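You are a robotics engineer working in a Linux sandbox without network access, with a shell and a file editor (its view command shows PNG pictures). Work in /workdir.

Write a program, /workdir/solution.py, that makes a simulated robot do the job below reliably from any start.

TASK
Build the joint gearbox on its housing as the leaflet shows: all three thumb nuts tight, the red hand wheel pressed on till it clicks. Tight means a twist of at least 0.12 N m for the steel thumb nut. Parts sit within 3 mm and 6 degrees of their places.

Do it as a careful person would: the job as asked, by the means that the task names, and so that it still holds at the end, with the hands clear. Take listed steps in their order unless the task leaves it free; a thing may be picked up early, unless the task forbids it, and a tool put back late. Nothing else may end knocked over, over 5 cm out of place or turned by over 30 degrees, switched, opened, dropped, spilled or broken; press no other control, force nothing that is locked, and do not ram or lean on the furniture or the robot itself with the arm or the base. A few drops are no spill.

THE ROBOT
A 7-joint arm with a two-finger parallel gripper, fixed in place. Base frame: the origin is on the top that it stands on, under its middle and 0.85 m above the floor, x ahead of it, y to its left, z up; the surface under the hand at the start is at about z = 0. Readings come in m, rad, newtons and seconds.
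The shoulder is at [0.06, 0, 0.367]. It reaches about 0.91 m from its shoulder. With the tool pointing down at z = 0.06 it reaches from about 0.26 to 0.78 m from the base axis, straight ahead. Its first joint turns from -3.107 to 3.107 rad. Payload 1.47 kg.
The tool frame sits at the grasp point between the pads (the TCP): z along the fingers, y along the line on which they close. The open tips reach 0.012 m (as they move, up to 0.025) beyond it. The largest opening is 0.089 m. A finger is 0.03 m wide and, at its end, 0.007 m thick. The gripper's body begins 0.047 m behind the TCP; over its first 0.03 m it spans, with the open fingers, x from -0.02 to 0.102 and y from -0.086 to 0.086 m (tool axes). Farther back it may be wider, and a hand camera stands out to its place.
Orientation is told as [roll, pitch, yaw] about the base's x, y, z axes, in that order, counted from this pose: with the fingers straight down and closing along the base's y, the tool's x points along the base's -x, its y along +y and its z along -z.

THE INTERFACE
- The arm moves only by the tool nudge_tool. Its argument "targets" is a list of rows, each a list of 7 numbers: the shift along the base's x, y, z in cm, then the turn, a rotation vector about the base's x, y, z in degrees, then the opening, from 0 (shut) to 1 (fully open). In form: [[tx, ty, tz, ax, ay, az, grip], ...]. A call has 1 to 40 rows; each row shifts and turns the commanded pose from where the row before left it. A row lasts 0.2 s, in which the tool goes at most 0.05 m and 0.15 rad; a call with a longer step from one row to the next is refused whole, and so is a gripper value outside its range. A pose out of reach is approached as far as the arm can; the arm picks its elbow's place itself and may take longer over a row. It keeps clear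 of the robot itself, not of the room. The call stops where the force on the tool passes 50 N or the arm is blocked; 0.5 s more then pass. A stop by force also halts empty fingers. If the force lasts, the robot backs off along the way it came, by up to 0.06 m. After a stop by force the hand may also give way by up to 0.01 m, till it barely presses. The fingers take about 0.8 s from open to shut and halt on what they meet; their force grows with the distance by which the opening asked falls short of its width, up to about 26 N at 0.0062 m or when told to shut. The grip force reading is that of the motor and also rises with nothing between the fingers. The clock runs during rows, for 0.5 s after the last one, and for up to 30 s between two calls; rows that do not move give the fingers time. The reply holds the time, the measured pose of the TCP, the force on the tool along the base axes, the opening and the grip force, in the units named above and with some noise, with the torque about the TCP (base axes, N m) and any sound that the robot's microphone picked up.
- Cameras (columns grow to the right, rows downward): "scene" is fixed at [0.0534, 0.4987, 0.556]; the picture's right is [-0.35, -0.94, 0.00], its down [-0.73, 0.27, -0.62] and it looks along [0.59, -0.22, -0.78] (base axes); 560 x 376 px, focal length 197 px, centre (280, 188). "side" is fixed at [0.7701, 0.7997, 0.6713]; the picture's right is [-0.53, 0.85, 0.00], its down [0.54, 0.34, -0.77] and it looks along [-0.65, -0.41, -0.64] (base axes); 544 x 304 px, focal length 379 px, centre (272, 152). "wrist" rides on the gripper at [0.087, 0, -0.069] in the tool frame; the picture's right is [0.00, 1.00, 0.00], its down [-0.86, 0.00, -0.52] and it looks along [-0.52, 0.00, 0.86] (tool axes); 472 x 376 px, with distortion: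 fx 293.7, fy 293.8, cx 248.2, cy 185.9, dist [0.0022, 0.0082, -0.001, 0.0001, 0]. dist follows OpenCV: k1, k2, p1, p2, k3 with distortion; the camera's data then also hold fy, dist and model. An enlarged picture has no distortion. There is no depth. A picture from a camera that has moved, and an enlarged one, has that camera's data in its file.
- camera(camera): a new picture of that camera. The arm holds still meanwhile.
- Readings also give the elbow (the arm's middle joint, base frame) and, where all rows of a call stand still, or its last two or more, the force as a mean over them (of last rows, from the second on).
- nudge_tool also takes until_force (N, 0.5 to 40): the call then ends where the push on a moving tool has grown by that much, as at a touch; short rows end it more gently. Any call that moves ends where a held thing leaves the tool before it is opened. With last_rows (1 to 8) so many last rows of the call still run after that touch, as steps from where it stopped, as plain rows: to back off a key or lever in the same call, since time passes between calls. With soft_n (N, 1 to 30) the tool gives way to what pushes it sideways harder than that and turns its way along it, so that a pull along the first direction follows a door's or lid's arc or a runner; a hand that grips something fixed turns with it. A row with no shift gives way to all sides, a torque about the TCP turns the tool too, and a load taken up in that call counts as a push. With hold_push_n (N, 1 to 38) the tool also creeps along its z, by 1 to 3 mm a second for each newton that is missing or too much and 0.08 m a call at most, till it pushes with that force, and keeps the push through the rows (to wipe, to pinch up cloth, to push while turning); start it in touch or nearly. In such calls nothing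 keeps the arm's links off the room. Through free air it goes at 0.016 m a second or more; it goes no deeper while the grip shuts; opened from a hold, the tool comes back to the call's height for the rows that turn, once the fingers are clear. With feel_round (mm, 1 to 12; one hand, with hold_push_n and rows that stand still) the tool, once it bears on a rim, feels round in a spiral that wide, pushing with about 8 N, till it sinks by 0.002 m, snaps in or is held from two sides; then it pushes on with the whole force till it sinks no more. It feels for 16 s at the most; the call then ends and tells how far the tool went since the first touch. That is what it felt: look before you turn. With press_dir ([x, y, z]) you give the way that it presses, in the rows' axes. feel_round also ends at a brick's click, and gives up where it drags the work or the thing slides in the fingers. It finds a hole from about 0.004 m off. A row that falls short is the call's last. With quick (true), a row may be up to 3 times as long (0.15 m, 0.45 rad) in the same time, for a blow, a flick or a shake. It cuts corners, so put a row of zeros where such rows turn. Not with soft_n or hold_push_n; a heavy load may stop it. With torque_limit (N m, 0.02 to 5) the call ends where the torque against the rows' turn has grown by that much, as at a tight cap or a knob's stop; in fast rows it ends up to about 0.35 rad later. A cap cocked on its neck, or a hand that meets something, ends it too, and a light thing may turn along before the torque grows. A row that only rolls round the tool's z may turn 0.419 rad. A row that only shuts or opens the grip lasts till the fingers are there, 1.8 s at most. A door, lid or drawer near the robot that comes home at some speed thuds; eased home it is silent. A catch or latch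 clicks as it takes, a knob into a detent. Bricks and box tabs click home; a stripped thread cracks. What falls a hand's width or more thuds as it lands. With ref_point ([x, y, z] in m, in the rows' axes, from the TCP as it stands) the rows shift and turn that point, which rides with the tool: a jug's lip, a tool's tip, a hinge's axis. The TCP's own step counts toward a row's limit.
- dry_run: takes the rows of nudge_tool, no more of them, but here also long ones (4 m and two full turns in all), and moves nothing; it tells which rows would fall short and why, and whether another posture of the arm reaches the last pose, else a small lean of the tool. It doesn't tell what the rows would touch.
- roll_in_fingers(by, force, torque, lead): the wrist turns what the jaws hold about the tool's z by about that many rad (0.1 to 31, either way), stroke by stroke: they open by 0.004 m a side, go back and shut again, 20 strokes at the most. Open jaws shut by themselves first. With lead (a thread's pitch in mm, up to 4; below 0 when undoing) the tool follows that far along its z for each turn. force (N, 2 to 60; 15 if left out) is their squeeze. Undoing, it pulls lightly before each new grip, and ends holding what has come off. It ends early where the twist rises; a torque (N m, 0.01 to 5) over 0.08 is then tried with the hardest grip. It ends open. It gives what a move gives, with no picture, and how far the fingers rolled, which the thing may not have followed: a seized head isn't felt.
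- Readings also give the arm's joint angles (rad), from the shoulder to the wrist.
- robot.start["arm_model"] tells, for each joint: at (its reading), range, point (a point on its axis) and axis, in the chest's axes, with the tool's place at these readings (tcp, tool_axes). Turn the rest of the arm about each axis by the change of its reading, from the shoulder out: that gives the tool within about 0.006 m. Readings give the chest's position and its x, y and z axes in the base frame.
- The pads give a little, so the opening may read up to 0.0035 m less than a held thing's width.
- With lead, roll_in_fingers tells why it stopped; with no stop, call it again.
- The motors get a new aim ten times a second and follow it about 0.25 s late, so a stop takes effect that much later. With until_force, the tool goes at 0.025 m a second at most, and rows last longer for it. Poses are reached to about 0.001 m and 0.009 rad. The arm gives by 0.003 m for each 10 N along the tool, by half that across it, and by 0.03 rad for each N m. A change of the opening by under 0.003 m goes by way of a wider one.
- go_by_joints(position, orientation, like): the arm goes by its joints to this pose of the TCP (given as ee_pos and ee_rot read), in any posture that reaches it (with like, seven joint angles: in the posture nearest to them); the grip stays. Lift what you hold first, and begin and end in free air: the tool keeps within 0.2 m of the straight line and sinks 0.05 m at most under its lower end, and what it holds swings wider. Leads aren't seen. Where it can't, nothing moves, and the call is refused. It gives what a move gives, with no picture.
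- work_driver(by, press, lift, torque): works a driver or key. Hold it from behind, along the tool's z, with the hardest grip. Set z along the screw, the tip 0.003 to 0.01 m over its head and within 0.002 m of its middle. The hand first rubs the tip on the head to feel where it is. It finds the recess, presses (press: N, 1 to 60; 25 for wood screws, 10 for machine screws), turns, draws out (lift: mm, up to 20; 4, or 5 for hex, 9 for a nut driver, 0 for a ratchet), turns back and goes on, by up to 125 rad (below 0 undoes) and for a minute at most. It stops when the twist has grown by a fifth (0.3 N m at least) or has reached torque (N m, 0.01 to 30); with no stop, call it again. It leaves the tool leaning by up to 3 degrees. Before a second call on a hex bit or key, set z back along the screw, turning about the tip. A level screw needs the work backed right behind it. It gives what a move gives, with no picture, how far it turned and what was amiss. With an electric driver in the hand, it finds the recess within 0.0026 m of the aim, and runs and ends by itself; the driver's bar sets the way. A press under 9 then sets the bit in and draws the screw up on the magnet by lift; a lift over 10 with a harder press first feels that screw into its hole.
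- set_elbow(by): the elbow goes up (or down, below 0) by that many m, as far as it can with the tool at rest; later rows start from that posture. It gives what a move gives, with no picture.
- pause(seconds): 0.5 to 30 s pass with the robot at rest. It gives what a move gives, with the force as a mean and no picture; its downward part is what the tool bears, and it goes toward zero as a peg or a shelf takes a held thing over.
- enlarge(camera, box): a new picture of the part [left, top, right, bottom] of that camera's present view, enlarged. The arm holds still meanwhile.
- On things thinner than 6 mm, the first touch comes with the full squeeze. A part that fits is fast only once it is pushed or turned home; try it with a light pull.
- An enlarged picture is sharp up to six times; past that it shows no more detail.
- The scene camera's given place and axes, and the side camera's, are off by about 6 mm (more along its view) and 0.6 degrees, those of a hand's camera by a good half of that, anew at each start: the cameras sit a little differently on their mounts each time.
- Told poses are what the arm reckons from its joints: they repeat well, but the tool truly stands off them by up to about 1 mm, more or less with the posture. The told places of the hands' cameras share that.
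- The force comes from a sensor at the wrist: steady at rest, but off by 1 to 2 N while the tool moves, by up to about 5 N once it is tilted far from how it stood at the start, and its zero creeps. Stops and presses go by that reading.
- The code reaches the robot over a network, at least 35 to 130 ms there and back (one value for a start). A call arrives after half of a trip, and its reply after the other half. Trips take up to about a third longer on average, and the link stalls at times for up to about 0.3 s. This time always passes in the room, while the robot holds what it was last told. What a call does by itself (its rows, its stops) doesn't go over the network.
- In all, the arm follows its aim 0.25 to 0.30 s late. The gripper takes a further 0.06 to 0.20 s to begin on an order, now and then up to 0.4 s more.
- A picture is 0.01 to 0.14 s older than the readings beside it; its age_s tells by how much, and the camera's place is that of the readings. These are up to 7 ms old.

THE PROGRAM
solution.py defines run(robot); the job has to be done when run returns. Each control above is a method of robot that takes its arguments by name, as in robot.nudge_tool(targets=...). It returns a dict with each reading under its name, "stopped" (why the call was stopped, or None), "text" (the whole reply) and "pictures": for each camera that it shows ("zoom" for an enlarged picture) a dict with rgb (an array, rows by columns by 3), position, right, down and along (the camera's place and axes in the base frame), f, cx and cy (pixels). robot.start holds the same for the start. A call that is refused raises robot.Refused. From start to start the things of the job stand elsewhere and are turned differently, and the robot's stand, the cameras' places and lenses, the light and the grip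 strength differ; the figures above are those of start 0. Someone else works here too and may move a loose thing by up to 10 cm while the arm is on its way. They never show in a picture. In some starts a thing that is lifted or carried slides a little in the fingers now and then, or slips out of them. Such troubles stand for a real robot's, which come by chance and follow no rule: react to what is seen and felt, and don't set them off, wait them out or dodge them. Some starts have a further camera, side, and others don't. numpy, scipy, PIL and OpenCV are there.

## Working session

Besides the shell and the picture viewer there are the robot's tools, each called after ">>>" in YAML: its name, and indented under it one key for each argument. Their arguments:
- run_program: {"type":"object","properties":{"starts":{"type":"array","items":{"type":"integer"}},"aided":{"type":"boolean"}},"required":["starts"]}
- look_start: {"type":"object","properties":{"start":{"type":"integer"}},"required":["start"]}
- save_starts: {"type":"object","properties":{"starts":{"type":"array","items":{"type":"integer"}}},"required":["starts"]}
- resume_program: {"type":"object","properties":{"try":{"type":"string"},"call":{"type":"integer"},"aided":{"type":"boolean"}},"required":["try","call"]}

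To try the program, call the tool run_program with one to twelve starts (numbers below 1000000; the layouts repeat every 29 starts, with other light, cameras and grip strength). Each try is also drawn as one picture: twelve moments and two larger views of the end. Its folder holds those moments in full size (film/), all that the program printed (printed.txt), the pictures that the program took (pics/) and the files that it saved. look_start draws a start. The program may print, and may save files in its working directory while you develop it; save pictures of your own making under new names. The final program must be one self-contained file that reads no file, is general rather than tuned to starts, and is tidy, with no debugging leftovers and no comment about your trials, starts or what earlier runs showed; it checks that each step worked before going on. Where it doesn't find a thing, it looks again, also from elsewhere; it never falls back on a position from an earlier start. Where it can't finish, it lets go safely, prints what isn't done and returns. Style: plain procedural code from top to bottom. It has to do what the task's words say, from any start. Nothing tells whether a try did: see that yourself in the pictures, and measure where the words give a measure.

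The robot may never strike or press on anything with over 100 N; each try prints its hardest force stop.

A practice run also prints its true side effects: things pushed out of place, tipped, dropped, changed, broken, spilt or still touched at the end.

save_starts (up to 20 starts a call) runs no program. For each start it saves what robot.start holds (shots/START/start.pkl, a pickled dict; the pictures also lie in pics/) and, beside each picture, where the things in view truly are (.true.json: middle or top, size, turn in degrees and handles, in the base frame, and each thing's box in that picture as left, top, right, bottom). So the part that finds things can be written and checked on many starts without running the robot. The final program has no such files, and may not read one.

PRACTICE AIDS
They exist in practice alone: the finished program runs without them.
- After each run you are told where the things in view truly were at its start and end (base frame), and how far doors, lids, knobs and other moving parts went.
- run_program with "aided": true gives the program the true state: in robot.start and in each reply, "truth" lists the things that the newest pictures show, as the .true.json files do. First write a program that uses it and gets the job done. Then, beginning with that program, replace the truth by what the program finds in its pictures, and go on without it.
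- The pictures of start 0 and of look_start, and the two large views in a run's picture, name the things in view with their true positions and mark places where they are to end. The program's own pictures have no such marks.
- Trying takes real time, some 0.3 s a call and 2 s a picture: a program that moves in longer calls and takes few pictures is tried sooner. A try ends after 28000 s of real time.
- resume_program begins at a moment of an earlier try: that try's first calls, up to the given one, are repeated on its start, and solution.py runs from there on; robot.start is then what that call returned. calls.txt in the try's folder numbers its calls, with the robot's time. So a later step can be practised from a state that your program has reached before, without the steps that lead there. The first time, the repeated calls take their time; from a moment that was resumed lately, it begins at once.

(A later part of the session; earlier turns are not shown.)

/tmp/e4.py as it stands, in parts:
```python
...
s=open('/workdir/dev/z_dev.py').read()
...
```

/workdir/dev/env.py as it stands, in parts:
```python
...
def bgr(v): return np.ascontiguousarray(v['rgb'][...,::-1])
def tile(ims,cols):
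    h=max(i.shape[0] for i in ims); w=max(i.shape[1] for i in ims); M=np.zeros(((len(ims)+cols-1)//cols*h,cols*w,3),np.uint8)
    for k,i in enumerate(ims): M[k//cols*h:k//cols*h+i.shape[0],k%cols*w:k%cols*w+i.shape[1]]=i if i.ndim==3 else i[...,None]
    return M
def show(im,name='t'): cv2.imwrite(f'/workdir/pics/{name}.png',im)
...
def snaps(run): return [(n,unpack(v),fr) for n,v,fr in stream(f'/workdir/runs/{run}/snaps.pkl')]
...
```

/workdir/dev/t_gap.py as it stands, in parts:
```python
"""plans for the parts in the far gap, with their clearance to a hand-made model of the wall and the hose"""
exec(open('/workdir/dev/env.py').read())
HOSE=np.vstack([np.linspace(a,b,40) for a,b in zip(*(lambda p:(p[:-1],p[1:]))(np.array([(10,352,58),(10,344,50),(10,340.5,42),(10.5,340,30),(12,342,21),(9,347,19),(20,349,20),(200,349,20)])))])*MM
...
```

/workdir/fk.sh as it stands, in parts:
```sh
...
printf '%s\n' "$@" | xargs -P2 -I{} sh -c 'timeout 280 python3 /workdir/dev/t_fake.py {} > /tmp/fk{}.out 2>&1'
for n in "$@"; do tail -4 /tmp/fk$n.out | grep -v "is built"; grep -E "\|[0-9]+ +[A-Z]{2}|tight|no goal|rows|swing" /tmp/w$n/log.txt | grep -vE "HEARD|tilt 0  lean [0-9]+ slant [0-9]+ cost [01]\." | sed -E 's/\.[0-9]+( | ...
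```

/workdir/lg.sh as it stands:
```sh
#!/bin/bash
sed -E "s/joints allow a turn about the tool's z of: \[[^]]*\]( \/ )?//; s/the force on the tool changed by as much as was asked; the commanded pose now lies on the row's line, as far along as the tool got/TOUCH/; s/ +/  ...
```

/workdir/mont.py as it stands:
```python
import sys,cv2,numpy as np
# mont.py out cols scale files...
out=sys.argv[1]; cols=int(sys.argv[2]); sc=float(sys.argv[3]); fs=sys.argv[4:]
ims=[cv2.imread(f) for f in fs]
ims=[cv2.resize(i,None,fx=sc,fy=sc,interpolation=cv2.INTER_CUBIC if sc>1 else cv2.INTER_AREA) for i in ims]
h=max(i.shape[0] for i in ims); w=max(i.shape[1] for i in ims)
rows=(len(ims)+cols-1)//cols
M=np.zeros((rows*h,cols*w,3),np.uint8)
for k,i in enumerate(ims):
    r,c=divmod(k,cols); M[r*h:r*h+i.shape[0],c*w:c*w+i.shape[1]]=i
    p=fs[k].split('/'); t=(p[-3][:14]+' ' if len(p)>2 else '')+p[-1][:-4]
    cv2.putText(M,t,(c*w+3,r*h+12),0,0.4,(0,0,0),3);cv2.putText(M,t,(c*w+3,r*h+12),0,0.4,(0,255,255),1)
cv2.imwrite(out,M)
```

>>> run_program:
  starts: [93,98,94,80,115,59,60,67,71,73,76,82]

```text
start 93: the program ran to its end; ended at 1043 s after 941 calls; force stops 0; side effects: none; picture: runs/014_start93/film.png
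truly, at the start (base frame, m): red cam shaft middle [0.3, 0.549, 0.045], turned 20.0 degrees; ball bearing middle [0.142, 0.476, 0.024], turned 6.0 degrees; brass roller middle [0.125, 0.714, 0.01], turned -147.0 degrees; brass roller middle [0.404, 0.513, 0.01], turned 107.0 degrees; brass roller middle [0.129, 0.556, 0.01], turned -14.0 degrees; brass roller middle [0.205, 0.567, 0.028], turned -20.0 degrees; brass roller middle [0.085, 0.47, 0.01], turned 156.0 degrees; brass roller middle [0.126, 0.394, 0.01], turned 70.0 degrees; brass roller middle [0.148, 0.743, 0.01], turned -170.0 degrees; brass roller middle [0.366, 0.522, 0.028], turned 156.0 degrees; brass roller middle [0.301, 0.743, 0.007], turned 179.0 degrees; blue lobed disc middle [0.197, 0.265, 0.028], turned -70.0 degrees; cover ring middle [0.32, 0.175, 0.03], turned -90.0 degrees; yellow output flange middle [0.195, 0.155, 0.037], turned -90.0 degrees; steel thumb nut middle [0.369, 0.406, 0.025], turned 57.0 degrees; steel thumb nut middle [0.38, 0.618, 0.025], turned -59.0 degrees
truly, at the end (base frame, m): red cam shaft middle [0.268, 0.41, 0.065], turned -1.0 degrees; ball bearing middle [0.268, 0.41, 0.044], turned -9.0 degrees; brass roller middle [0.317, 0.41, 0.048], turned -175.0 degrees; brass roller middle [0.305, 0.376, 0.048], turned 112.0 degrees; brass roller middle [0.239, 0.455, 0.048], turned -74.0 degrees; brass roller middle [0.216, 0.392, 0.048], turned -9.0 degrees; brass roller middle [0.216, 0.428, 0.048], turned 143.0 degrees; brass roller middle [0.239, 0.365, 0.048], turned 61.0 degrees; brass roller middle [0.305, 0.444, 0.048], turned 172.0 degrees; brass roller middle [0.274, 0.359, 0.048], turned 138.0 degrees; brass roller middle [0.37, 0.749, 0.007], turned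 -171.0 degrees; blue lobed disc middle [0.268, 0.41, 0.048], turned -90.0 degrees; cover ring middle [0.32, 0.175, 0.03], turned -90.0 degrees; yellow output flange middle [0.195, 0.155, 0.037], turned -90.0 degrees; steel thumb nut middle [0.369, 0.406, 0.025], turned 57.0 degrees; steel thumb nut middle [0.38, 0.618, 0.025], turned -59.0 degrees
Not done: roller, ring, nut, nut, nut, flange, wheel

start 98: the program ran to its end; ended at 1039 s after 823 calls; force stops 0; side effects: none; picture: runs/014_start98/film.png
truly, at the start (base frame, m): red cam shaft middle [0.343, 0.542, 0.045], turned 42.0 degrees; ball bearing middle [0.369, 0.443, 0.024], turned 93.0 degrees; brass roller middle [0.1, 0.609, 0.01], turned -58.0 degrees; brass roller middle [0.109, 0.357, 0.01], turned -141.0 degrees; brass roller middle [0.299, 0.425, 0.028], turned -155.0 degrees; brass roller middle [0.41, 0.392, 0.01], turned 132.0 degrees; brass roller middle [0.109, 0.657, 0.01], turned -30.0 degrees; brass roller middle [0.131, 0.389, 0.01], turned 87.0 degrees; brass roller middle [0.265, 0.635, 0.007], turned -180.0 degrees; brass roller middle [0.332, 0.64, 0.01], turned 153.0 degrees; brass roller middle [0.304, 0.166, 0.028], turned 18.0 degrees; blue lobed disc middle [0.125, 0.278, 0.024], turned -94.0 degrees; cover ring middle [0.32, 0.075, 0.03], turned -90.0 degrees; yellow output flange middle [0.195, 0.055, 0.037], turned -90.0 degrees; steel thumb nut middle [0.187, 0.575, 0.025], turned -116.0 degrees; steel thumb nut middle [0.366, 0.388, 0.025], turned -89.0 degrees
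truly, at the end (base frame, m): red cam shaft middle [0.268, 0.311, 0.065], turned 6.0 degrees; ball bearing middle [0.268, 0.31, 0.044], turned 96.0 degrees; brass roller middle [0.239, 0.355, 0.048], turned -104.0 degrees; brass roller middle [0.274, 0.259, 0.048], turned 177.0 degrees; brass roller middle [0.239, 0.265, 0.048], turned -153.0 degrees; brass roller middle [0.217, 0.328, 0.048], turned 157.0 degrees; brass roller middle [0.317, 0.31, 0.048], turned -83.0 degrees; brass roller middle [0.216, 0.293, 0.048], turned 83.0 degrees; brass roller middle [0.274, 0.361, 0.048], turned 156.0 degrees; brass roller middle [0.305, 0.277, 0.048], turned 178.0 degrees; brass roller middle [0.305, 0.344, 0.048], turned 37.0 degrees; blue lobed disc middle [0.268, 0.31, 0.048], turned 180.0 degrees; cover ring middle [0.265, 0.31, 0.062], turned -50.0 degrees; yellow output flange middle [0.265, 0.311, 0.059], turned -90.0 degrees; steel thumb nut middle [0.239, 0.355, 0.073], turned -132.0 degrees; steel thumb nut middle [0.239, 0.265, 0.073], turned -92.0 degrees
The gearbox is built.

start 94: the program ran to its end; ended at 1087 s after 759 calls; force stops 0; side effects: none; picture: runs/014_start94/film.png
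truly, at the start (base frame, m): red cam shaft middle [0.106, 0.455, 0.008], turned 94.0 degrees; ball bearing middle [0.299, 0.019, 0.006], turned -31.0 degrees; brass roller middle [0.412, 0.577, 0.01], turned 152.0 degrees; brass roller middle [0.345, 0.536, 0.028], turned -153.0 degrees; brass roller middle [0.379, 0.656, 0.028], turned -43.0 degrees; brass roller middle [0.185, 0.496, 0.028], turned 85.0 degrees; brass roller middle [0.383, 0.509, 0.028], turned 135.0 degrees; brass roller middle [0.408, 0.267, 0.01], turned 67.0 degrees; brass roller middle [0.251, 0.592, 0.028], turned -132.0 degrees; brass roller middle [0.377, 0.389, 0.028], turned -157.0 degrees; brass roller middle [0.118, 0.64, 0.01], turned -174.0 degrees; blue lobed disc middle [0.197, 0.215, 0.028], turned -70.0 degrees; cover ring middle [0.32, 0.125, 0.03], turned -90.0 degrees; yellow output flange middle [0.109, 0.355, 0.019], turned -33.0 degrees; steel thumb nut middle [0.42, 0.633, 0.007], turned -117.0 degrees; steel thumb nut middle [0.295, 0.68, 0.011], turned 154.0 degrees
truly, at the end (base frame, m): red cam shaft middle [0.269, 0.359, 0.065], turned -2.0 degrees; brass roller middle [0.239, 0.405, 0.048], turned 140.0 degrees; brass roller middle [0.217, 0.377, 0.048], turned -133.0 degrees; brass roller middle [0.306, 0.393, 0.048], turned -63.0 degrees; brass roller middle [0.275, 0.309, 0.048], turned 68.0 degrees; brass roller middle [0.305, 0.326, 0.048], turned 151.0 degrees; brass roller middle [0.217, 0.342, 0.048], turned 90.0 degrees; brass roller middle [0.318, 0.36, 0.048], turned -155.0 degrees; brass roller middle [0.239, 0.315, 0.048], turned -139.0 degrees; brass roller middle [0.274, 0.411, 0.048], turned 154.0 degrees; blue lobed disc middle [0.269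, 0.36, 0.048], turned -90.0 degrees; cover ring middle [0.265, 0.359, 0.062], turned -50.0 degrees; yellow output flange middle [0.266, 0.36, 0.059], turned -92.0 degrees; steel thumb nut middle [0.317, 0.36, 0.073], turned -147.0 degrees; steel thumb nut middle [0.239, 0.405, 0.073], turned -126.0 degrees; steel thumb nut middle [0.239, 0.315, 0.073], turned 158.0 degrees
The gearbox is built.

start 80: the program ran to its end; ended at 1372 s after 922 calls; force stops 0; side effects: none; picture: runs/014_start80/film.png
truly, at the start (base frame, m): red cam shaft middle [0.377, 0.351, 0.045], turned -140.0 degrees; ball bearing middle [0.131, 0.424, 0.016], turned -73.0 degrees; brass roller middle [0.125, 0.35, 0.01], turned 86.0 degrees; brass roller middle [0.247, 0.66, 0.028], turned -97.0 degrees; brass roller middle [0.169, 0.34, 0.028], turned 58.0 degrees; brass roller middle [0.412, 0.368, 0.01], turned -6.0 degrees; brass roller middle [0.175, 0.683, 0.01], turned -35.0 degrees; brass roller middle [0.179, 0.556, 0.028], turned -74.0 degrees; brass roller middle [0.124, 0.465, 0.01], turned 162.0 degrees; brass roller middle [0.123, 0.631, 0.01], turned 101.0 degrees; brass roller middle [0.363, 0.692, 0.007], turned 21.0 degrees; blue lobed disc middle [0.197, 0.215, 0.028], turned -70.0 degrees; cover ring middle [0.32, 0.125, 0.03], turned -90.0 degrees; yellow output flange middle [0.195, 0.105, 0.037], turned -90.0 degrees; steel thumb nut middle [0.261, 0.514, 0.025], turned 23.0 degrees; steel thumb nut middle [0.391, 0.694, 0.007], turned -170.0 degrees
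truly, at the end (base frame, m): red cam shaft middle [0.269, 0.36, 0.065], turned -1.0 degrees; ball bearing middle [0.268, 0.36, 0.044], turned -124.0 degrees; brass roller middle [0.239, 0.315, 0.048], turned 62.0 degrees; brass roller middle [0.317, 0.36, 0.048], turned -121.0 degrees; brass roller middle [0.216, 0.343, 0.048], turned 43.0 degrees; brass roller middle [0.274, 0.309, 0.048], turned 8.0 degrees; brass roller middle [0.305, 0.394, 0.048], turned -50.0 degrees; brass roller middle [0.217, 0.378, 0.048], turned -95.0 degrees; brass roller middle [0.305, 0.326, 0.048], turned 132.0 degrees; brass roller middle [0.24, 0.405, 0.048], turned 103.0 degrees; brass roller middle [0.275, 0.411, 0.048], turned 64.0 degrees; blue lobed disc middle [0.269, 0.36, 0.048], turned -90.0 degrees; cover ring middle [0.265, 0.359, 0.062], turned -51.0 degrees; yellow output flange middle [0.266, 0.36, 0.059], turned -91.0 degrees; steel thumb nut middle [0.239, 0.315, 0.073], turned 19.0 degrees; steel thumb nut middle [0.24, 0.405, 0.073], turned -157.0 degrees
The gearbox is built.

start 115: the program ran to its end; ended at 1188 s after 906 calls; force stops 0; side effects: none; picture: runs/014_start115/film.png
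truly, at the start (base frame, m): red cam shaft middle [0.115, 0.503, 0.027], turned 47.0 degrees; ball bearing middle [0.407, 0.527, 0.016], turned -87.0 degrees; brass roller middle [0.318, 0.727, 0.01], turned 135.0 degrees; brass roller middle [0.13, 0.619, 0.007], turned -89.0 degrees; brass roller middle [0.308, 0.548, 0.028], turned 67.0 degrees; brass roller middle [0.259, 0.734, 0.01], turned 56.0 degrees; brass roller middle [0.106, 0.626, 0.01], turned -139.0 degrees; brass roller middle [0.364, 0.339, 0.028], turned 117.0 degrees; brass roller middle [0.399, 0.669, 0.01], turned -121.0 degrees; brass roller middle [0.206, 0.684, 0.028], turned 81.0 degrees; brass roller middle [0.397, 0.633, 0.01], turned -60.0 degrees; blue lobed disc middle [0.197, 0.265, 0.028], turned -70.0 degrees; cover ring middle [0.32, 0.175, 0.03], turned -90.0 degrees; yellow output flange middle [0.195, 0.155, 0.037], turned -90.0 degrees; steel thumb nut middle [0.379, 0.426, 0.025], turned -87.0 degrees; steel thumb nut middle [0.352, 0.597, 0.025], turned -156.0 degrees
truly, at the end (base frame, m): red cam shaft middle [0.268, 0.41, 0.065], turned -2.0 degrees; ball bearing middle [0.268, 0.41, 0.044], turned -84.0 degrees; brass roller middle [0.318, 0.409, 0.048], turned -151.0 degrees; brass roller middle [0.305, 0.443, 0.048], turned 154.0 degrees; brass roller middle [0.274, 0.358, 0.048], turned 49.0 degrees; brass roller middle [0.275, 0.461, 0.048], turned 84.0 degrees; brass roller middle [0.305, 0.376, 0.048], turned -165.0 degrees; brass roller middle [0.239, 0.365, 0.048], turned 121.0 degrees; brass roller middle [0.24, 0.455, 0.048], turned 14.0 degrees; brass roller middle [0.216, 0.427, 0.048], turned 72.0 degrees; blue lobed disc middle [0.268, 0.41, 0.048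], turned -91.0 degrees; cover ring middle [0.266, 0.409, 0.062], turned -50.0 degrees; yellow output flange middle [0.266, 0.41, 0.059], turned -91.0 degrees; steel thumb nut middle [0.239, 0.365, 0.073], turned -63.0 degrees; steel thumb nut middle [0.239, 0.455, 0.073], turned -156.0 degrees; steel thumb nut middle [0.317, 0.41, 0.073], turned -177.0 degrees
The gearbox is built.

start 59: the program ran to its end; ended at 1050 s after 797 calls; force stops 0; side effects: none; picture: runs/014_start59/film.png
truly, at the start (base frame, m): red cam shaft middle [0.092, 0.584, 0.027], turned -40.0 degrees; ball bearing middle [0.377, 0.25, 0.024], turned -99.0 degrees; brass roller middle [0.144, 0.437, 0.028], turned 159.0 degrees; brass roller middle [0.312, 0.48, 0.028], turned 117.0 degrees; brass roller middle [0.37, 0.52, 0.028], turned 176.0 degrees; brass roller middle [0.41, 0.305, 0.01], turned 85.0 degrees; brass roller middle [0.13, 0.514, 0.007], turned 90.0 degrees; brass roller middle [0.398, 0.373, 0.01], turned -175.0 degrees; brass roller middle [0.155, 0.316, 0.028], turned 117.0 degrees; brass roller middle [0.303, 0.601, 0.028], turned -164.0 degrees; brass roller middle [0.403, 0.422, 0.01], turned -24.0 degrees; blue lobed disc middle [0.077, 0.314, 0.01], turned 166.0 degrees; cover ring middle [0.32, 0.075, 0.03], turned -90.0 degrees; yellow output flange middle [0.195, 0.055, 0.037], turned -90.0 degrees; steel thumb nut middle [0.184, 0.639, 0.01], turned -19.0 degrees; steel thumb nut middle [0.359, 0.462, 0.025], turned -74.0 degrees
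truly, at the end (base frame, m): red cam shaft middle [0.269, 0.31, 0.065], turned 1.0 degrees; ball bearing middle [0.268, 0.31, 0.044], turned -79.0 degrees; brass roller middle [0.274, 0.259, 0.048], turned 129.0 degrees; brass roller middle [0.305, 0.276, 0.048], turned 85.0 degrees; brass roller middle [0.318, 0.31, 0.048], turned 150.0 degrees; brass roller middle [0.217, 0.293, 0.048], turned 79.0 degrees; brass roller middle [0.305, 0.344, 0.048], turned 2.0 degrees; brass roller middle [0.239, 0.265, 0.048], turned 112.0 degrees; brass roller middle [0.275, 0.361, 0.048], turned -174.0 degrees; brass roller middle [0.24, 0.356, 0.048], turned 96.0 degrees; blue lobed disc middle [0.269, 0.31, 0.048], turned 180.0 degrees; cover ring middle [0.266, 0.31, 0.062], turned -50.0 degrees; yellow output flange middle [0.266, 0.311, 0.059], turned -92.0 degrees; steel thumb nut middle [0.318, 0.31, 0.073], turned -1.0 degrees; steel thumb nut middle [0.24, 0.355, 0.073], turned -65.0 degrees; steel thumb nut middle [0.239, 0.265, 0.073], turned -99.0 degrees
The gearbox is built.

start 60: the program ran to its end; ended at 1887 s after 2483 calls; force stops 0; side effects: none; picture: runs/014_start60/film.png
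truly, at the start (base frame, m): red cam shaft middle [0.231, 0.563, 0.045], turned -149.0 degrees; ball bearing middle [0.38, 0.517, 0.024], turned 153.0 degrees; brass roller middle [0.119, 0.674, 0.01], turned -153.0 degrees; brass roller middle [0.097, 0.59, 0.01], turned -172.0 degrees; brass roller middle [0.103, 0.38, 0.01], turned 99.0 degrees; brass roller middle [0.129, 0.597, 0.01], turned -25.0 degrees; brass roller middle [0.163, 0.769, 0.01], turned -18.0 degrees; brass roller middle [0.078, 0.56, 0.01], turned -128.0 degrees; brass roller middle [0.328, 0.731, 0.01], turned -69.0 degrees; brass roller middle [0.275, 0.522, 0.028], turned -103.0 degrees; blue lobed disc middle [0.197, 0.265, 0.028], turned -70.0 degrees; cover ring middle [0.32, 0.175, 0.03], turned -90.0 degrees; yellow output flange middle [0.195, 0.155, 0.037], turned -90.0 degrees; steel thumb nut middle [0.311, 0.673, 0.025], turned 158.0 degrees; steel thumb nut middle [0.363, 0.731, 0.007], turned 25.0 degrees; steel thumb nut middle [0.375, 0.622, 0.025], turned -161.0 degrees
truly, at the end (base frame, m): red cam shaft middle [0.268, 0.408, 0.065], turned -29.0 degrees; ball bearing middle [0.268, 0.408, 0.044], turned 151.0 degrees; brass roller middle [0.119, 0.674, 0.01], turned -153.0 degrees; brass roller middle [0.097, 0.59, 0.01], turned -172.0 degrees; brass roller middle [0.103, 0.38, 0.01], turned 99.0 degrees; brass roller middle [0.129, 0.597, 0.01], turned -25.0 degrees; brass roller middle [0.163, 0.769, 0.01], turned -18.0 degrees; brass roller middle [0.131, 0.452, 0.01], turned -23.0 degrees; brass roller middle [0.078, 0.56, 0.01], turned -128.0 degrees; brass roller middle [0.328, 0.731, 0.01], turned -69.0 degrees; brass roller middle [0.275, 0.522, 0.028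], turned -103.0 degrees; blue lobed disc middle [0.197, 0.265, 0.028], turned -70.0 degrees; cover ring middle [0.32, 0.175, 0.03], turned -90.0 degrees; yellow output flange middle [0.195, 0.155, 0.037], turned -90.0 degrees; steel thumb nut middle [0.311, 0.673, 0.025], turned 158.0 degrees; steel thumb nut middle [0.363, 0.731, 0.007], turned 25.0 degrees
Not done: bearing, disc, roller, roller, roller, roller, roller, roller, roller, roller, roller, ring, nut, nut, nut, flange, wheel

start 67: the program ran to its end; ended at 914 s after 695 calls; force stops 0; side effects: none; picture: runs/014_start67/film.png
truly, at the start (base frame, m): red cam shaft middle [0.386, 0.245, 0.045], turned 110.0 degrees; ball bearing middle [0.264, -0.031, 0.006], turned -142.0 degrees; brass roller middle [0.408, 0.364, 0.01], turned -84.0 degrees; brass roller middle [0.12, 0.619, 0.01], turned 85.0 degrees; brass roller middle [0.289, 0.439, 0.028], turned -19.0 degrees; brass roller middle [0.38, 0.37, 0.028], turned 168.0 degrees; brass roller middle [0.162, 0.619, 0.028], turned 169.0 degrees; brass roller middle [0.202, 0.658, 0.01], turned 124.0 degrees; brass roller middle [0.113, 0.576, 0.01], turned 160.0 degrees; brass roller middle [0.4, 0.455, 0.007], turned 91.0 degrees; brass roller middle [0.37, 0.564, 0.028], turned -101.0 degrees; blue lobed disc middle [0.197, 0.165, 0.028], turned -70.0 degrees; cover ring middle [0.32, 0.075, 0.03], turned -90.0 degrees; yellow output flange middle [0.195, 0.055, 0.037], turned -90.0 degrees; steel thumb nut middle [0.167, 0.506, 0.025], turned -105.0 degrees; steel thumb nut middle [0.169, 0.457, 0.025], turned 140.0 degrees
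truly, at the end (base frame, m): red cam shaft middle [0.269, 0.309, 0.065], turned -5.0 degrees; ball bearing middle [0.268, 0.309, 0.044], turned -56.0 degrees; brass roller middle [0.275, 0.258, 0.048], turned -74.0 degrees; brass roller middle [0.274, 0.361, 0.048], turned 88.0 degrees; brass roller middle [0.216, 0.292, 0.048], turned -39.0 degrees; brass roller middle [0.239, 0.264, 0.048], turned 168.0 degrees; brass roller middle [0.317, 0.31, 0.048], turned 126.0 degrees; brass roller middle [0.305, 0.343, 0.048], turned 103.0 degrees; brass roller middle [0.306, 0.276, 0.048], turned 128.0 degrees; brass roller middle [0.216, 0.327, 0.048], turned -116.0 degrees; blue lobed disc middle [0.269, 0.31, 0.048], turned -90.0 degrees; cover ring middle [0.266, 0.309, 0.062], turned -10.0 degrees; yellow output flange middle [0.266, 0.31, 0.059], turned -90.0 degrees; steel thumb nut middle [0.239, 0.355, 0.073], turned -118.0 degrees; steel thumb nut middle [0.239, 0.265, 0.073], turned 128.0 degrees; steel thumb nut middle [0.317, 0.31, 0.073], turned 26.0 degrees
The gearbox is built.

start 71: the program ran to its end; ended at 1700 s after 1375 calls; force stops 0; side effects: none; picture: runs/014_start71/film.png
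truly, at the start (base frame, m): red cam shaft middle [0.371, 0.613, 0.045], turned -111.0 degrees; ball bearing middle [0.3, 0.293, 0.024], turned 169.0 degrees; brass roller middle [0.384, 0.53, 0.028], turned -48.0 degrees; brass roller middle [0.167, 0.739, 0.007], turned 175.0 degrees; brass roller middle [0.129, 0.531, 0.01], turned 20.0 degrees; brass roller middle [0.137, 0.753, 0.01], turned -71.0 degrees; brass roller middle [0.156, 0.566, 0.028], turned -115.0 degrees; brass roller middle [0.386, 0.343, 0.028], turned 48.0 degrees; brass roller middle [0.177, 0.787, 0.01], turned 61.0 degrees; brass roller middle [0.1, 0.525, 0.01], turned -3.0 degrees; brass roller middle [0.162, 0.363, 0.028], turned -7.0 degrees; blue lobed disc middle [0.197, 0.265, 0.028], turned -70.0 degrees; cover ring middle [0.32, 0.175, 0.03], turned -90.0 degrees; yellow output flange middle [0.086, 0.388, 0.019], turned -2.0 degrees; steel thumb nut middle [0.376, 0.449, 0.025], turned 99.0 degrees; steel thumb nut middle [0.275, 0.518, 0.025], turned 95.0 degrees
truly, at the end (base frame, m): red cam shaft middle [0.269, 0.411, 0.065], turned 3.0 degrees; ball bearing middle [0.269, 0.411, 0.044], turned -176.0 degrees; brass roller middle [0.217, 0.393, 0.048], turned -37.0 degrees; brass roller middle [0.275, 0.462, 0.048], turned 69.0 degrees; brass roller middle [0.216, 0.429, 0.048], turned -11.0 degrees; brass roller middle [0.24, 0.455, 0.048], turned -175.0 degrees; brass roller middle [0.305, 0.377, 0.048], turned -158.0 degrees; brass roller middle [0.274, 0.359, 0.048], turned 58.0 degrees; brass roller middle [0.305, 0.444, 0.048], turned 80.0 degrees; brass roller middle [0.318, 0.411, 0.048], turned -30.0 degrees; brass roller middle [0.239, 0.366, 0.048],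 turned -9.0 degrees; blue lobed disc middle [0.269, 0.411, 0.048], turned 0.0 degrees; cover ring middle [0.266, 0.41, 0.062], turned -50.0 degrees; yellow output flange middle [0.335, 0.631, 0.037], turned -70.0 degrees; steel thumb nut middle [0.318, 0.41, 0.073], turned 99.0 degrees; steel thumb nut middle [0.239, 0.366, 0.073], turned 94.0 degrees
Not done: flange, wheel

start 73: the program ran to its end; ended at 865 s after 657 calls; force stops 0; side effects: none; picture: runs/014_start73/film.png
truly, at the start (base frame, m): red cam shaft middle [0.372, 0.498, 0.045], turned 146.0 degrees; ball bearing middle [0.378, 0.439, 0.024], turned 4.0 degrees; brass roller middle [0.12, 0.613, 0.01], turned -137.0 degrees; brass roller middle [0.09, 0.4, 0.01], turned -59.0 degrees; brass roller middle [0.186, 0.527, 0.028], turned -60.0 degrees; brass roller middle [0.274, 0.647, 0.028], turned -50.0 degrees; brass roller middle [0.217, 0.534, 0.028], turned -123.0 degrees; brass roller middle [0.377, 0.603, 0.028], turned -110.0 degrees; brass roller middle [0.412, 0.704, 0.01], turned -12.0 degrees; brass roller middle [0.309, 0.741, 0.01], turned 78.0 degrees; brass roller middle [0.175, 0.616, 0.028], turned -116.0 degrees; blue lobed disc middle [0.197, 0.265, 0.028], turned -70.0 degrees; cover ring middle [0.32, 0.175, 0.03], turned -90.0 degrees; yellow output flange middle [0.195, 0.155, 0.037], turned -90.0 degrees; steel thumb nut middle [0.12, 0.686, 0.007], turned -43.0 degrees; steel thumb nut middle [0.24, 0.706, 0.025], turned 155.0 degrees
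truly, at the end (base frame, m): red cam shaft middle [0.269, 0.41, 0.065], turned 3.0 degrees; ball bearing middle [0.268, 0.41, 0.044], turned 6.0 degrees; brass roller middle [0.24, 0.455, 0.048], turned -161.0 degrees; brass roller middle [0.217, 0.392, 0.048], turned -80.0 degrees; brass roller middle [0.239, 0.365, 0.048], turned -75.0 degrees; brass roller middle [0.317, 0.41, 0.048], turned -61.0 degrees; brass roller middle [0.274, 0.359, 0.048], turned -148.0 degrees; brass roller middle [0.305, 0.377, 0.048], turned -114.0 degrees; brass roller middle [0.305, 0.443, 0.048], turned -48.0 degrees; brass roller middle [0.275, 0.461, 0.048], turned -146.0 degrees; brass roller middle [0.217, 0.428, 0.048], turned -114.0 degrees; blue lobed disc middle [0.268, 0.41, 0.048], turned -90.0 degrees; cover ring middle [0.266, 0.409, 0.062], turned -50.0 degrees; yellow output flange middle [0.266, 0.41, 0.059], turned -90.0 degrees; steel thumb nut middle [0.239, 0.455, 0.073], turned -57.0 degrees; steel thumb nut middle [0.317, 0.41, 0.073], turned 123.0 degrees
The gearbox is built.

start 76: the program ran to its end; ended at 1050 s after 779 calls; force stops 0; side effects: none; picture: runs/014_start76/film.png
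truly, at the start (base frame, m): red cam shaft middle [0.379, 0.288, 0.045], turned -36.0 degrees; ball bearing middle [0.152, 0.397, 0.024], turned -113.0 degrees; brass roller middle [0.143, 0.471, 0.028], turned 173.0 degrees; brass roller middle [0.224, 0.634, 0.007], turned -9.0 degrees; brass roller middle [0.117, 0.544, 0.01], turned 25.0 degrees; brass roller middle [0.148, 0.514, 0.028], turned -95.0 degrees; brass roller middle [0.32, 0.212, 0.028], turned -109.0 degrees; brass roller middle [0.1, 0.491, 0.01], turned -5.0 degrees; brass roller middle [0.227, 0.573, 0.028], turned -94.0 degrees; brass roller middle [0.403, 0.337, 0.01], turned 169.0 degrees; blue lobed disc middle [0.197, 0.165, 0.028], turned -70.0 degrees; cover ring middle [0.32, 0.075, 0.03], turned -90.0 degrees; yellow output flange middle [0.195, 0.055, 0.037], turned -90.0 degrees; steel thumb nut middle [0.401, 0.574, 0.01], turned -129.0 degrees; steel thumb nut middle [0.303, 0.594, 0.025], turned 72.0 degrees; steel thumb nut middle [0.208, 0.446, 0.025], turned -169.0 degrees
truly, at the end (base frame, m): 
The gearbox is built.

start 82: the program ran to its end; ended at 855 s after 676 calls; force stops 0; side effects: none; picture: runs/014_start82/film.png
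truly, at the start (base frame, m): red cam shaft middle [0.099, 0.291, 0.027], turned 156.0 degrees; ball bearing middle [0.289, 0.29, 0.024], turned -71.0 degrees; brass roller middle [0.155, 0.532, 0.028], turned -44.0 degrees; brass roller middle [0.094, 0.402, 0.01], turned 155.0 degrees; brass roller middle [0.35, 0.616, 0.028], turned 120.0 degrees; brass roller middle [0.404, 0.496, 0.007], turned -85.0 degrees; brass roller middle [0.277, 0.718, 0.028], turned 157.0 degrees; brass roller middle [0.163, 0.716, 0.028], turned 114.0 degrees; brass roller middle [0.135, 0.746, 0.01], turned 90.0 degrees; brass roller middle [0.161, 0.429, 0.028], turned -54.0 degrees; brass roller middle [0.107, 0.645, 0.01], turned -136.0 degrees; blue lobed disc middle [0.197, 0.265, 0.028], turned -70.0 degrees; cover ring middle [0.32, 0.175, 0.03], turned -90.0 degrees; yellow output flange middle [0.195, 0.155, 0.037], turned -90.0 degrees; steel thumb nut middle [0.235, 0.69, 0.025], turned 116.0 degrees; steel thumb nut middle [0.381, 0.539, 0.025], turned 67.0 degrees
truly, at the end (base frame, m): red cam shaft middle [0.268, 0.41, 0.065], turned -5.0 degrees; ball bearing middle [0.268, 0.411, 0.044], turned -59.0 degrees; brass roller middle [0.274, 0.359, 0.048], turned -41.0 degrees; brass roller middle [0.217, 0.393, 0.048], turned 148.0 degrees; brass roller middle [0.305, 0.377, 0.048], turned 105.0 degrees; brass roller middle [0.216, 0.429, 0.048], turned -17.0 degrees; brass roller middle [0.239, 0.456, 0.048], turned 12.0 degrees; brass roller middle [0.305, 0.444, 0.048], turned 91.0 degrees; brass roller middle [0.274, 0.462, 0.048], turned -138.0 degrees; brass roller middle [0.239, 0.365, 0.048], turned -69.0 degrees; brass roller middle [0.317, 0.41, 0.048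], turned -153.0 degrees; blue lobed disc middle [0.268, 0.411, 0.048], turned -90.0 degrees; cover ring middle [0.265, 0.411, 0.062], turned -130.0 degrees; yellow output flange middle [0.266, 0.41, 0.059], turned -92.0 degrees; steel thumb nut middle [0.239, 0.455, 0.073], turned 116.0 degrees; steel thumb nut middle [0.317, 0.41, 0.073], turned 67.0 degrees
The gearbox is built.
```

```bash
cd /workdir; python3 dev/t_odd.py 014_start93 014_start71 | cut -c1-420; python3 dev/t_odd.py 014_start60 | cut -c1-500 | head -8
```

```text
== 014_start93 940|3112 15 moves
  156 SHAFT(31,137,43) t0 l0 s0 c0.1 close.89 g12.1 h.85 o0.4 seat.87:-0.1 cam3.9:.84 cam-0.6:.84 seat.86:-0.8
  188 BEARING(-122,66,24) t0 l0 s0 c0.2 close.06 LOOKED for bearing [0.14 0.48 0 ] 0.13 4 ['b' 0.47 [165 526 24] 0]
  408 PUSH(35,333,7) roller 40,-0 c9.4 LOOKED for roller [0.34 0.74 0 ] 0.13 4 ['r' 0.8 [336 747 7] 89]
  446 PUSH(70,336,7) roller 40,-0 c17.6 LOOKED for roller [0.38 0.75 0 ] 0.13 4 ['r' 0.76 [370 749 8] 86] NO PLAN roller [[0.37 0.75 0.01]] LOOKED for roller [0.37 0.75 0 ] 0.08 4 ['r' 0.66 [370 749 7] 88] NO PLAN roller [[0.37 0.75 0.01]] LOOKED for roller [0.37 0.75 0 ] 0.08 4 ['r' 0.54 [370 749 7] 87] NO PLAN roller [[0.37 0.75 0.01]] LOOKED for roller [0.37 0.75 0 ] 0.08 4 ['r' 0.43 [370 749 7] 89] NO PLAN roller
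== 014_start71 1372|5256 29 moves
  153 SHAFT(107,206,43) t0 l0 s0 c0.6 close.91 g12.0 h.91 o0.6 seat.91:-0.5 cam-0.4:.88 seat.90:-0.7
  201 DISC(-68,-144,28) t0 l0 s0 c0.9 close.98 g39.9 h.91 o11.8 h.92 o0.1 tu2.11 tu1.23 tu0.41 seat.94:0.1 m2.1
  401 ROLLER(-97,328,7) t90 STAGE 90 l105 s15 c7.0 close.94 g14.1 LOOKED for roller [0.08 0.55 0 ] 0.07 4 ['r' 0.84 [ 76 549 7] 89]
  454 RING(54,-234,30) t0 l0 s0 c0.5 close.95 g26.5(-1,0,2) h.95(1,0,2|-0,0,1) o0.1 seat.96:-0.0
  567 NUT(-70,140,25) t0 l0 s0 c0.1 close.88 g22.1 h.89 o6.4 seat.90:6.2 s6:-10,5,3,11,12,12,14 s7:-19,22,21,35 seat.86:0.0 cam0.5:.77
  627 FLANGE(-179,-21,19) t0 l0 s0 c0.6 close.91 legs1.9:31.0 g26.9 h.91 legs1.2:1.5 o32.9 h.91 legs1.1:-0.5 o8.2 o8.1 o8.2 o8.2 o8.1 h.91 o8.2 o8.1 o7.9 o8.1 o8.1 cam-1.1:.77
  692 FLANGE(70,220,37) t0 l0 s0 c0.3 close.92 legs2.1:40.5 g27.9 h.88 legs1.0:-0.5 o8.1 o8.1 o8.0 o8.1 o8.2 h.93 o8.0 o8.2 o7.8 o7.9 o8.1 h.93 o7.9 o8.0 o8.0 o8.0 o8.0 cam0.9:.77
  768 FLANGE(70,220,37) t0 l0 s0 c0.3 close.92 legs2.3:40.0 g27.3 h.91 legs1.6:-4.5 o8.2 o8.3 o8.4 o8.2 o8.3 h.93 o8.0 o8.2 o7.9 o8.2 o7.9 h.93 o8.3 o8.3 o8.1 o8.2 o8.1 cam2.5:.76
  844 FLANGE(69,220,37) t0 l0 s0 c0.3 close.91 legs2.4:39.0 g27.3 h.88 legs1.4:-4.5 o7.8 o7.9 o7.8 o7.5 o7.8 h.94 o8.2 o8.0 o8.1 o8.2 o8.2 h.93 o8.0 o8.1 o7.9 o7.9 o8.0 cam-1.3:.78
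  920 FLANGE(69,220,37) t0 l0 s0 c0.3 close.92 legs2.3:38.0 g27.3 h.89 legs1.6:-4.5 o7.9 o8.0 o7.8 o7.9 o7.9 h.91 o8.2 o8.2 o8.3 o8.1 o8.1 h.94 o8.2 o8.2 o8.0 o8.1 o8.1 cam-0.4:.77
  996 FLANGE(70,220,37) t0 l0 s0 c0.3 close.93 legs2.4:35.5 g26.9 h.90 legs1.0:3.5 o8.2 o8.3 o8.2 o8.2 o8.0 h.93 o7.9 o7.7 o7.9 o8.1 o7.9 h.92 o8.0 o8.0 o8.0 o8.0 o8.0 cam-3.4:.78 cam-2.3:.77
  1077 FLANGE(69,220,37) t0 l0 s0 c0.3 close.92 legs2.3:34.0 g26.5 h.90 legs1.4:-5.0 o8.2 o8.2 o8.2 o8.3 o8.2 h.92 o8.1 o7.9 o8.0 o8.1 o8.2 h.94 o7.9 o8.1 o7.9 o8.1 o7.9 cam-2.3:.76
  1153 FLANGE(70,220,37) t0 l0 s0 c0.3 close.91 legs2.2:37.0 g26.9 h.90 legs1.1:-3.0 o8.1 o8.1 o8.1 o8.3 o7.9 h.92 o8.1 o8.3 o8.3 o8.3 o8.2 h.92 o8.1 o7.9 o8.0 o8.1 o8.0 cam-0.1:.77
  1229 FLANGE(69,220,37) t0 l0 s0 c0.3 close.91 legs2.4:35.0 g26.9 h.89 legs1.3:-4.0 o8.2 o8.2 o8.3 o8.1 o8.2 h.93 o8.2 o8.1 o8.2 o8.1 o8.4 h.93 o8.0 o8.2 o7.9 o7.9 o8.1 cam0.5:.76
  1305 FLANGE(70,220,37) t0 l0 s0 c0.3 close.91 legs2.2:38.5 g27.3 h.90 legs1.3:-5.0 o8.2 o7.9 o8.1 o7.9 o8.2 h.92 o8.0 o7.9 o7.9 o7.9 o7.9 h.95 o8.1 o8.0 o8.1 o8.0 o8.1
== 014_start60 2482|4951 2 moves
  152 SHAFT(-31,155,43) t0 l0 s0 c0.3 close.92 g11.8 h.83 o-0.7 seat.90:-0.3 cam-0.4:.86 seat.90:-1.0
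  180 BEARING(115,106,24) t0 l0 s0 c0.2 close.95 g31.4 h.93 o11.9 h.97 o11.6 FELT7.4 h.94(-0,0,0|1,12,-1) o12.0 FELT3.5  no goal LOOKED for bearing [0.27 0.41 0 ] 0.13 4 [] LOOKED for bearing [ 0.26 0.66 -0 ] 0.17 4 [] LOOKED for bearing [ 0.26 0.41 -0 ] 0.17 4 [] LOOKED for bearing [ 0.26 0.16 -0 ] 0.17 4 [] LOOKED for bearing [ 0.01 0.61 -0 ] 0.17 4 [] LOOKED for bearing [ 0.51 0.56 -0 ] 0.17 4 [] LOOKED for bearing [ 0.51 0.21 -0 ] 0.17 4 [] LOOKED for bearing [ 0.31 -0.09 -0 ] 0.17 4 [] LOOK
```

```bash
cd /workdir && for n in 93 98 94 80 115 59 60 67 71 73 76 82; do echo -n "$n: "; grep " cam " runs/014_start$n/log.txt | awk '{printf "%s:%s(%s) ", $1, $3, $4}' | sed -E 's/\|[0-9]+//g' | cut -c1-300; echo; done
```

```text
93: 180:3.9(0.84) 185:-0.6(0.84) 

98: 176:2.6(0.88) 181:0.1(0.87) 756:-6.3(0.75) 761:0.8(0.75) 774:0.9(0.75) 

94: 190:20.9(0.82) 195:3.3(0.83) 200:-1.0(0.83) 709:-0.1(0.74) 

80: 182:-0.5(0.86) 872:1.4(0.75) 

115: 183:3.3(0.87) 188:0.2(0.87) 791:2.9(0.74) 796:-1.1(0.75) 842:-0.7(0.75) 855:-0.7(0.75) 

59: 178:0.0(0.89) 733:-0.8(0.75) 746:-0.6(0.75) 

60: 177:-0.4(0.86) 

67: 179:-2.1(0.91) 631:-2.2(0.79) 644:-1.8(0.78) 

71: 178:-0.4(0.88) 626:0.5(0.77) 691:-1.1(0.77) 767:0.9(0.77) 843:2.5(0.76) 919:-1.3(0.78) 995:-0.4(0.77) 1071:-3.4(0.78) 1076:-2.3(0.77) 1152:-2.3(0.76) 1228:-0.1(0.77) 1304:0.5(0.76) 

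73: 177:-0.1(0.88) 593:1.1(0.77) 606:0.9(0.77) 

76: 181:0.3(0.87) 713:0.9(0.76) 726:1.2(0.75) 

82: 177:-4.2(0.84) 182:-0.0(0.83) 616:3.3(0.73) 621:0.6(0.72) 634:0.2(0.71) 
```

```bash
cd /workdir; ls pics | grep -i -E "leaf" 
```

```text
(no output)
```

```bash
cd /workdir && sed -n '/BEARING/,$p' runs/014_start60/log.txt | head -24 | ./lg.sh | cut -c1-420; ls runs/014_start60/s0[12]*; python3 mont.py pics/t.png 3 0.6 $(ls runs/014_start60/s0[12]*.jpg | tail -6)
```

```text
180|1204 BEARING [115.92 106.98 24. ] tilt 0 lean 0 slant 0 cost 0.2
185|1212 close bearing 0.95 1.00 [-0.35 -0.73 0. ] [ 0. 0. -0.]
188|1220 grip 31.4 of 32.0 [0.15 0.17 0.25] [-0.16 -0.42 -0.51]
192|1231 hold bearing 0.93 [-0.08 0.8 -0.02] [-0.1 -0.25 -0. ] w 31.4
193|1233 sight 0.80 [-0.29 -0.12 0.05] z 38.1 yaw -0.28 s [0.26 0.29] 1.5
195|1245 send {until_force: 8} err [ 0.16 0.39 12.39] F [0.2 0.3 0.1] w 31.4 stopped in row 26: TOUCH
195|1245 over 11.9 [0.16 0.39] [0.2 0.3 0.1]
197|1251 hold bearing 0.97 [-0.13 -0.3 0.05] [ 0.25 0.83 -0.01] w 31.4
198|1253 sight 0.80 [ 0.09 -0.23 -0.23] z 37.9 yaw -0.31 s [0.26 0.42] 0.5
200|1261 send {until_force: 8} err [ 0.6 0.91 12.06] F [ 0.1 -0.3 -0.1] w 31.4 stopped in row 7: TOUCH
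200|1261 over 11.6 [0.6 0.91] [ 0.1 -0.3 -0.1]
201|1277 send {hold_push_n: 8, feel_round: 2, press_dir: [0, 0, -1]} err [-0.4 -0.69 -4.9 ] F [-0.56 -1.07 5.53] w 31.4 the tool went since the first touch: [-0.0009, -0.0017, -0.005] / stopped in row 1: it sank and bears again, or is held from two sides; the commanded pose is now the measured one
202|1281 felt 7.4
204|1288 hold bearing 0.94 [-0.07 0.1 0.37] [ 1.48 11.51 -1.13] w 31.4
205|1290 sight 0.80 [ 0.22 -0.15 -0.04] z 37.8 yaw -0.34 s [-0.13 -0.7 ] -5.2
207|1300 send {until_force: 8} err [ 0.37 0.9 12.51] F [-0.3 -0.4 0.6] w 31.4 stopped in row 4: TOUCH
207|1300 over 12.0 [0.37 0.9 ] [-0.3 -0.4 0.6]
208|1329 send {hold_push_n: 8, feel_round: 3, press_dir: [0, 0, -1]} err [ 0.97 -1.4 -9.3 ] F [-1.08 -0.56 6.13] w 31.4 the tool went since the first touch: [0.0008, -0.0022, -0.009] / stopped in row 1: it sank and bears again, or is held from two sides; the commanded pose is now the measured one
209|1334 felt 3.5
211|1345 no goal
212|1364 send {until_force: 4} err [-0.3 0.2 66.2] F [-0.4 -0.5 0.7] w 31.4 stopped in row 17: TOUCH
243|1415 still [] [(roller, 0.78)]
243|1426 LOOKED for bearing [0.27 0.41 0. ] 0.13 4 []
277|1488 still [] [(wheel, 0.85), (roller, 0.74), (roller, 0.75), (roller, 0.75), (roller, 0.76), (roller, 0.8), (roller, 0.73), (nut, 0.81), (nut, 0.78), (nut, 0.78)]
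runs/014_start60/s0156_close_shaft.jpg
runs/014_start60/s0163_hold_shaft.jpg
runs/014_start60/s0164_sight.jpg
runs/014_start60/s0169_sight.jpg
runs/014_start60/s0170_seat_shaft.jpg
runs/014_start60/s0175_sight.jpg
runs/014_start60/s0177_cam.jpg
runs/014_start60/s0179_sight.jpg
runs/014_start60/s0180_seat_shaft.jpg
runs/014_start60/s0185_close_bearing.jpg
runs/014_start60/s0192_hold_bearing.jpg
runs/014_start60/s0193_sight.jpg
runs/014_start60/s0197_hold_bearing.jpg
runs/014_start60/s0198_sight.jpg
runs/014_start60/s0204_hold_bearing.jpg
runs/014_start60/s0205_sight.jpg
```

```bash
cd /workdir && R=runs/014_start60; python3 mont.py pics/t.png 3 0.7 $R/s0192_hold* $R/s0193* $R/s0197* $R/s0198* $R/s0204* $R/s0205*; for r in runs/01[134]_start*; do echo -n "$(basename $r | sed 's/_start/:/') "; sed -n '/BEARING/,/DISC/p' $r/log.txt 2>/dev/null| grep -E " over | felt " | awk '{printf "%s%s ", substr($2,1,1), $3}'; echo -n "| "; done
```

```text
011:29 o4.3 o0.7 | 011:33 o0.5 | 011:37 o0.0 | 011:40 o0.1 | 011:43 o1.0 | 011:45 | 011:46 o0.2 | 011:48 o0.9 | 011:49 o-0.4 | 011:51 o11.5 o0.8 | 011:54 o12.2 o12.0 f0.8 | 011:57 o0.5 | 013:61 o12.6 o11.7 f1.3 | 013:63 o-0.4 | 013:64 o11.9 o12.4 f1.9 | 013:65 o-0.3 | 013:68 o12.2 o0.4 | 013:69 o0.4 | 013:70 o14.0 o13.3 f2.6 o0.5 | 013:74 o-0.1 | 013:79 o0.0 | 013:81 o0.3 | 013:85 o12.3 o12.2 f1.5 | 013:86 o0.6 | 014:115 o0.1 | 014:59 o-0.3 | 014:60 o11.9 o11.6 f7.4 o12.0 f3.5 | 014:67 o1.0 | 014:71 o-0.0 | 014:73 o11.6 o-0.1 | 014:76 o11.2 o0.6 | 014:80 o-0.1 | 014:82 o-0.2 | 014:93 o0.2 | 014:94 o12.4 o12.5 f0.9 | 014:98 o0.1 | 
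```

View /workdir/pics/t.png

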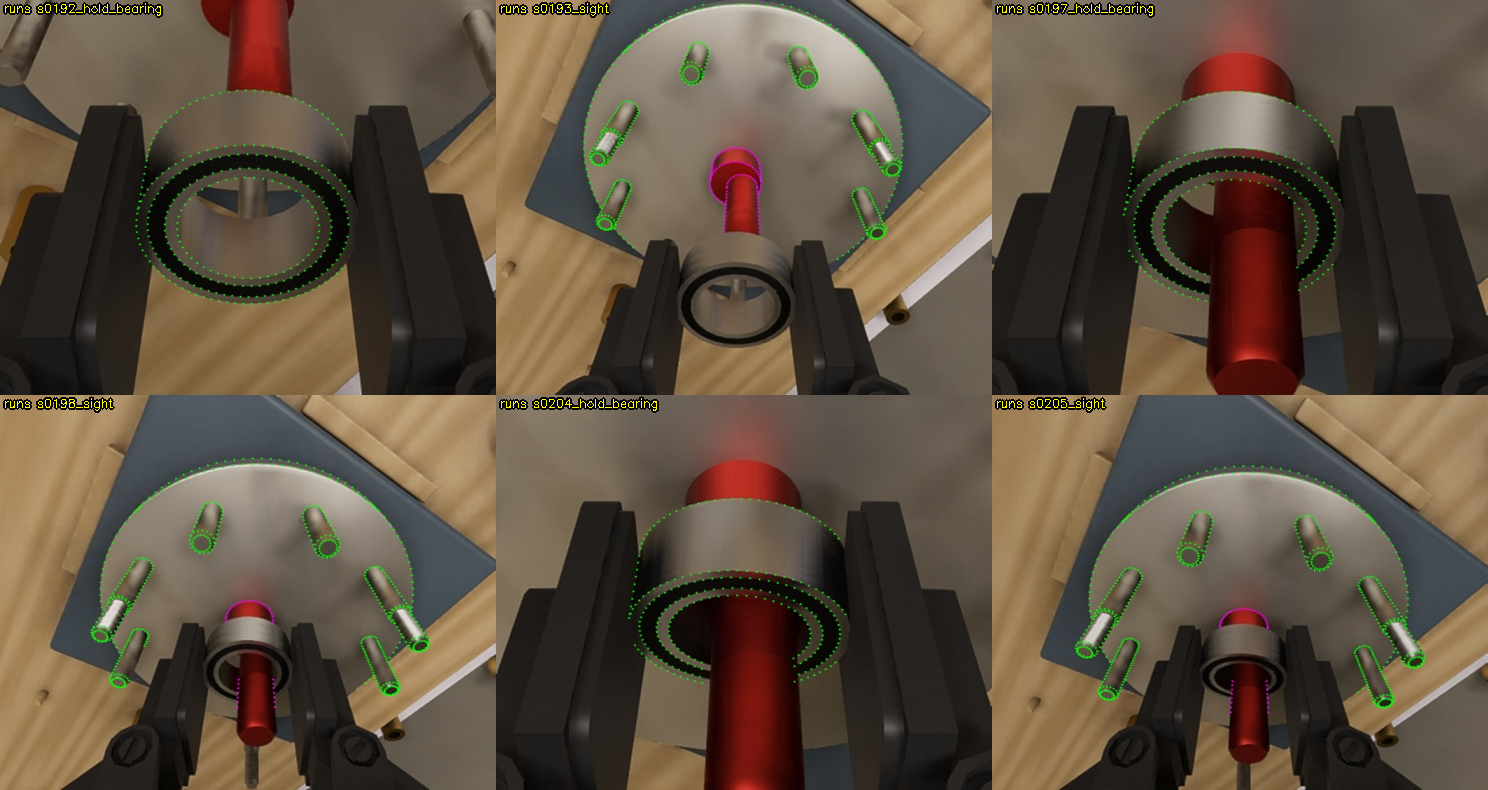

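```bash
cd /workdir && cat > /tmp/t.py <<'E'
exec(open('/workdir/dev/env.py').read())
sn=[s for s in snaps('014_start71') if 'flange' in s[0]]
ims=[]
for n,v,fr in [sn[0],sn[1],sn[2],sn[4],sn[5],sn[6]]:
    im=cv2.resize(bgr(v),None,fx=1.1,fy=1.1,interpolation=cv2.INTER_CUBIC); cv2.putText(im,n,(5,15),0,.5,(0,255,255)); ims.append(im)
show(tile(ims,3))
E
python3 /tmp/t.py; for r in runs/01[34]_start*; do echo -n "$(basename $r | sed 's/_start/:/') "; sed -n '/FLANGE/,/WHEEL/p' $r/log.txt 2>/dev/null| grep -E " over | legs " | head -9 | awk '{if ($2=="legs") printf "L%s:%s ", $3,$4; else printf "o%d ", $3}'; echo; done
```

```text
013:61 L3.3:-0.5 L4.0:0.5 o0 
013:63 L3.7:1.0 L5.3:-1.0 o0 
013:64 
013:65 L1.4:-31.0 L2.7:-0.5 o0 
013:68 L1.6:-19.9 L2.2:-2.0 o0 
013:69 
013:70 L1.6:-11.2 o17 o0 o6 o6 o6 L1.5:-1.0 L1.5:2.5 o0 
013:74 L4.0:0.0 L5.4:0.0 o0 
013:79 L3.5:43.0 L3.5:-1.0 L4.3:1.0 o0 
013:81 L3.7:0.0 L5.1:0.5 o0 
013:85 L3.8:0.0 L4.9:-0.0 o13 o0 
013:86 L2.7:0.0 L3.5:-2.0 o0 
014:115 L3.8:0.0 L3.6:-41.0 L3.3:-0.5 L4.1:-0.0 o0 
014:59 L4.7:23.0 L4.4:0.0 L4.5:2.0 o0 
014:60 
014:67 L4.3:-42.0 L4.4:0.0 L4.8:0.5 o0 
014:71 L1.9:31.0 L1.2:1.5 o32 L1.1:-0.5 o8 o8 o8 o8 o8 
014:73 L3.3:14.0 L3.1:0.5 L3.3:-0.5 o0 
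014:76 L4.2:0.5 L4.3:0.5 L4.7:-0.0 o0 
014:80 L4.2:-1.0 L4.8:0.5 o0 
014:82 L3.3:24.0 L3.2:0.0 L3.9:1.5 o0 
014:93 
014:94 L1.5:-13.5 L2.3:-2.5 o0 
014:98 L4.3:21.5 L4.2:0.0 L4.5:1.0 o0 
```

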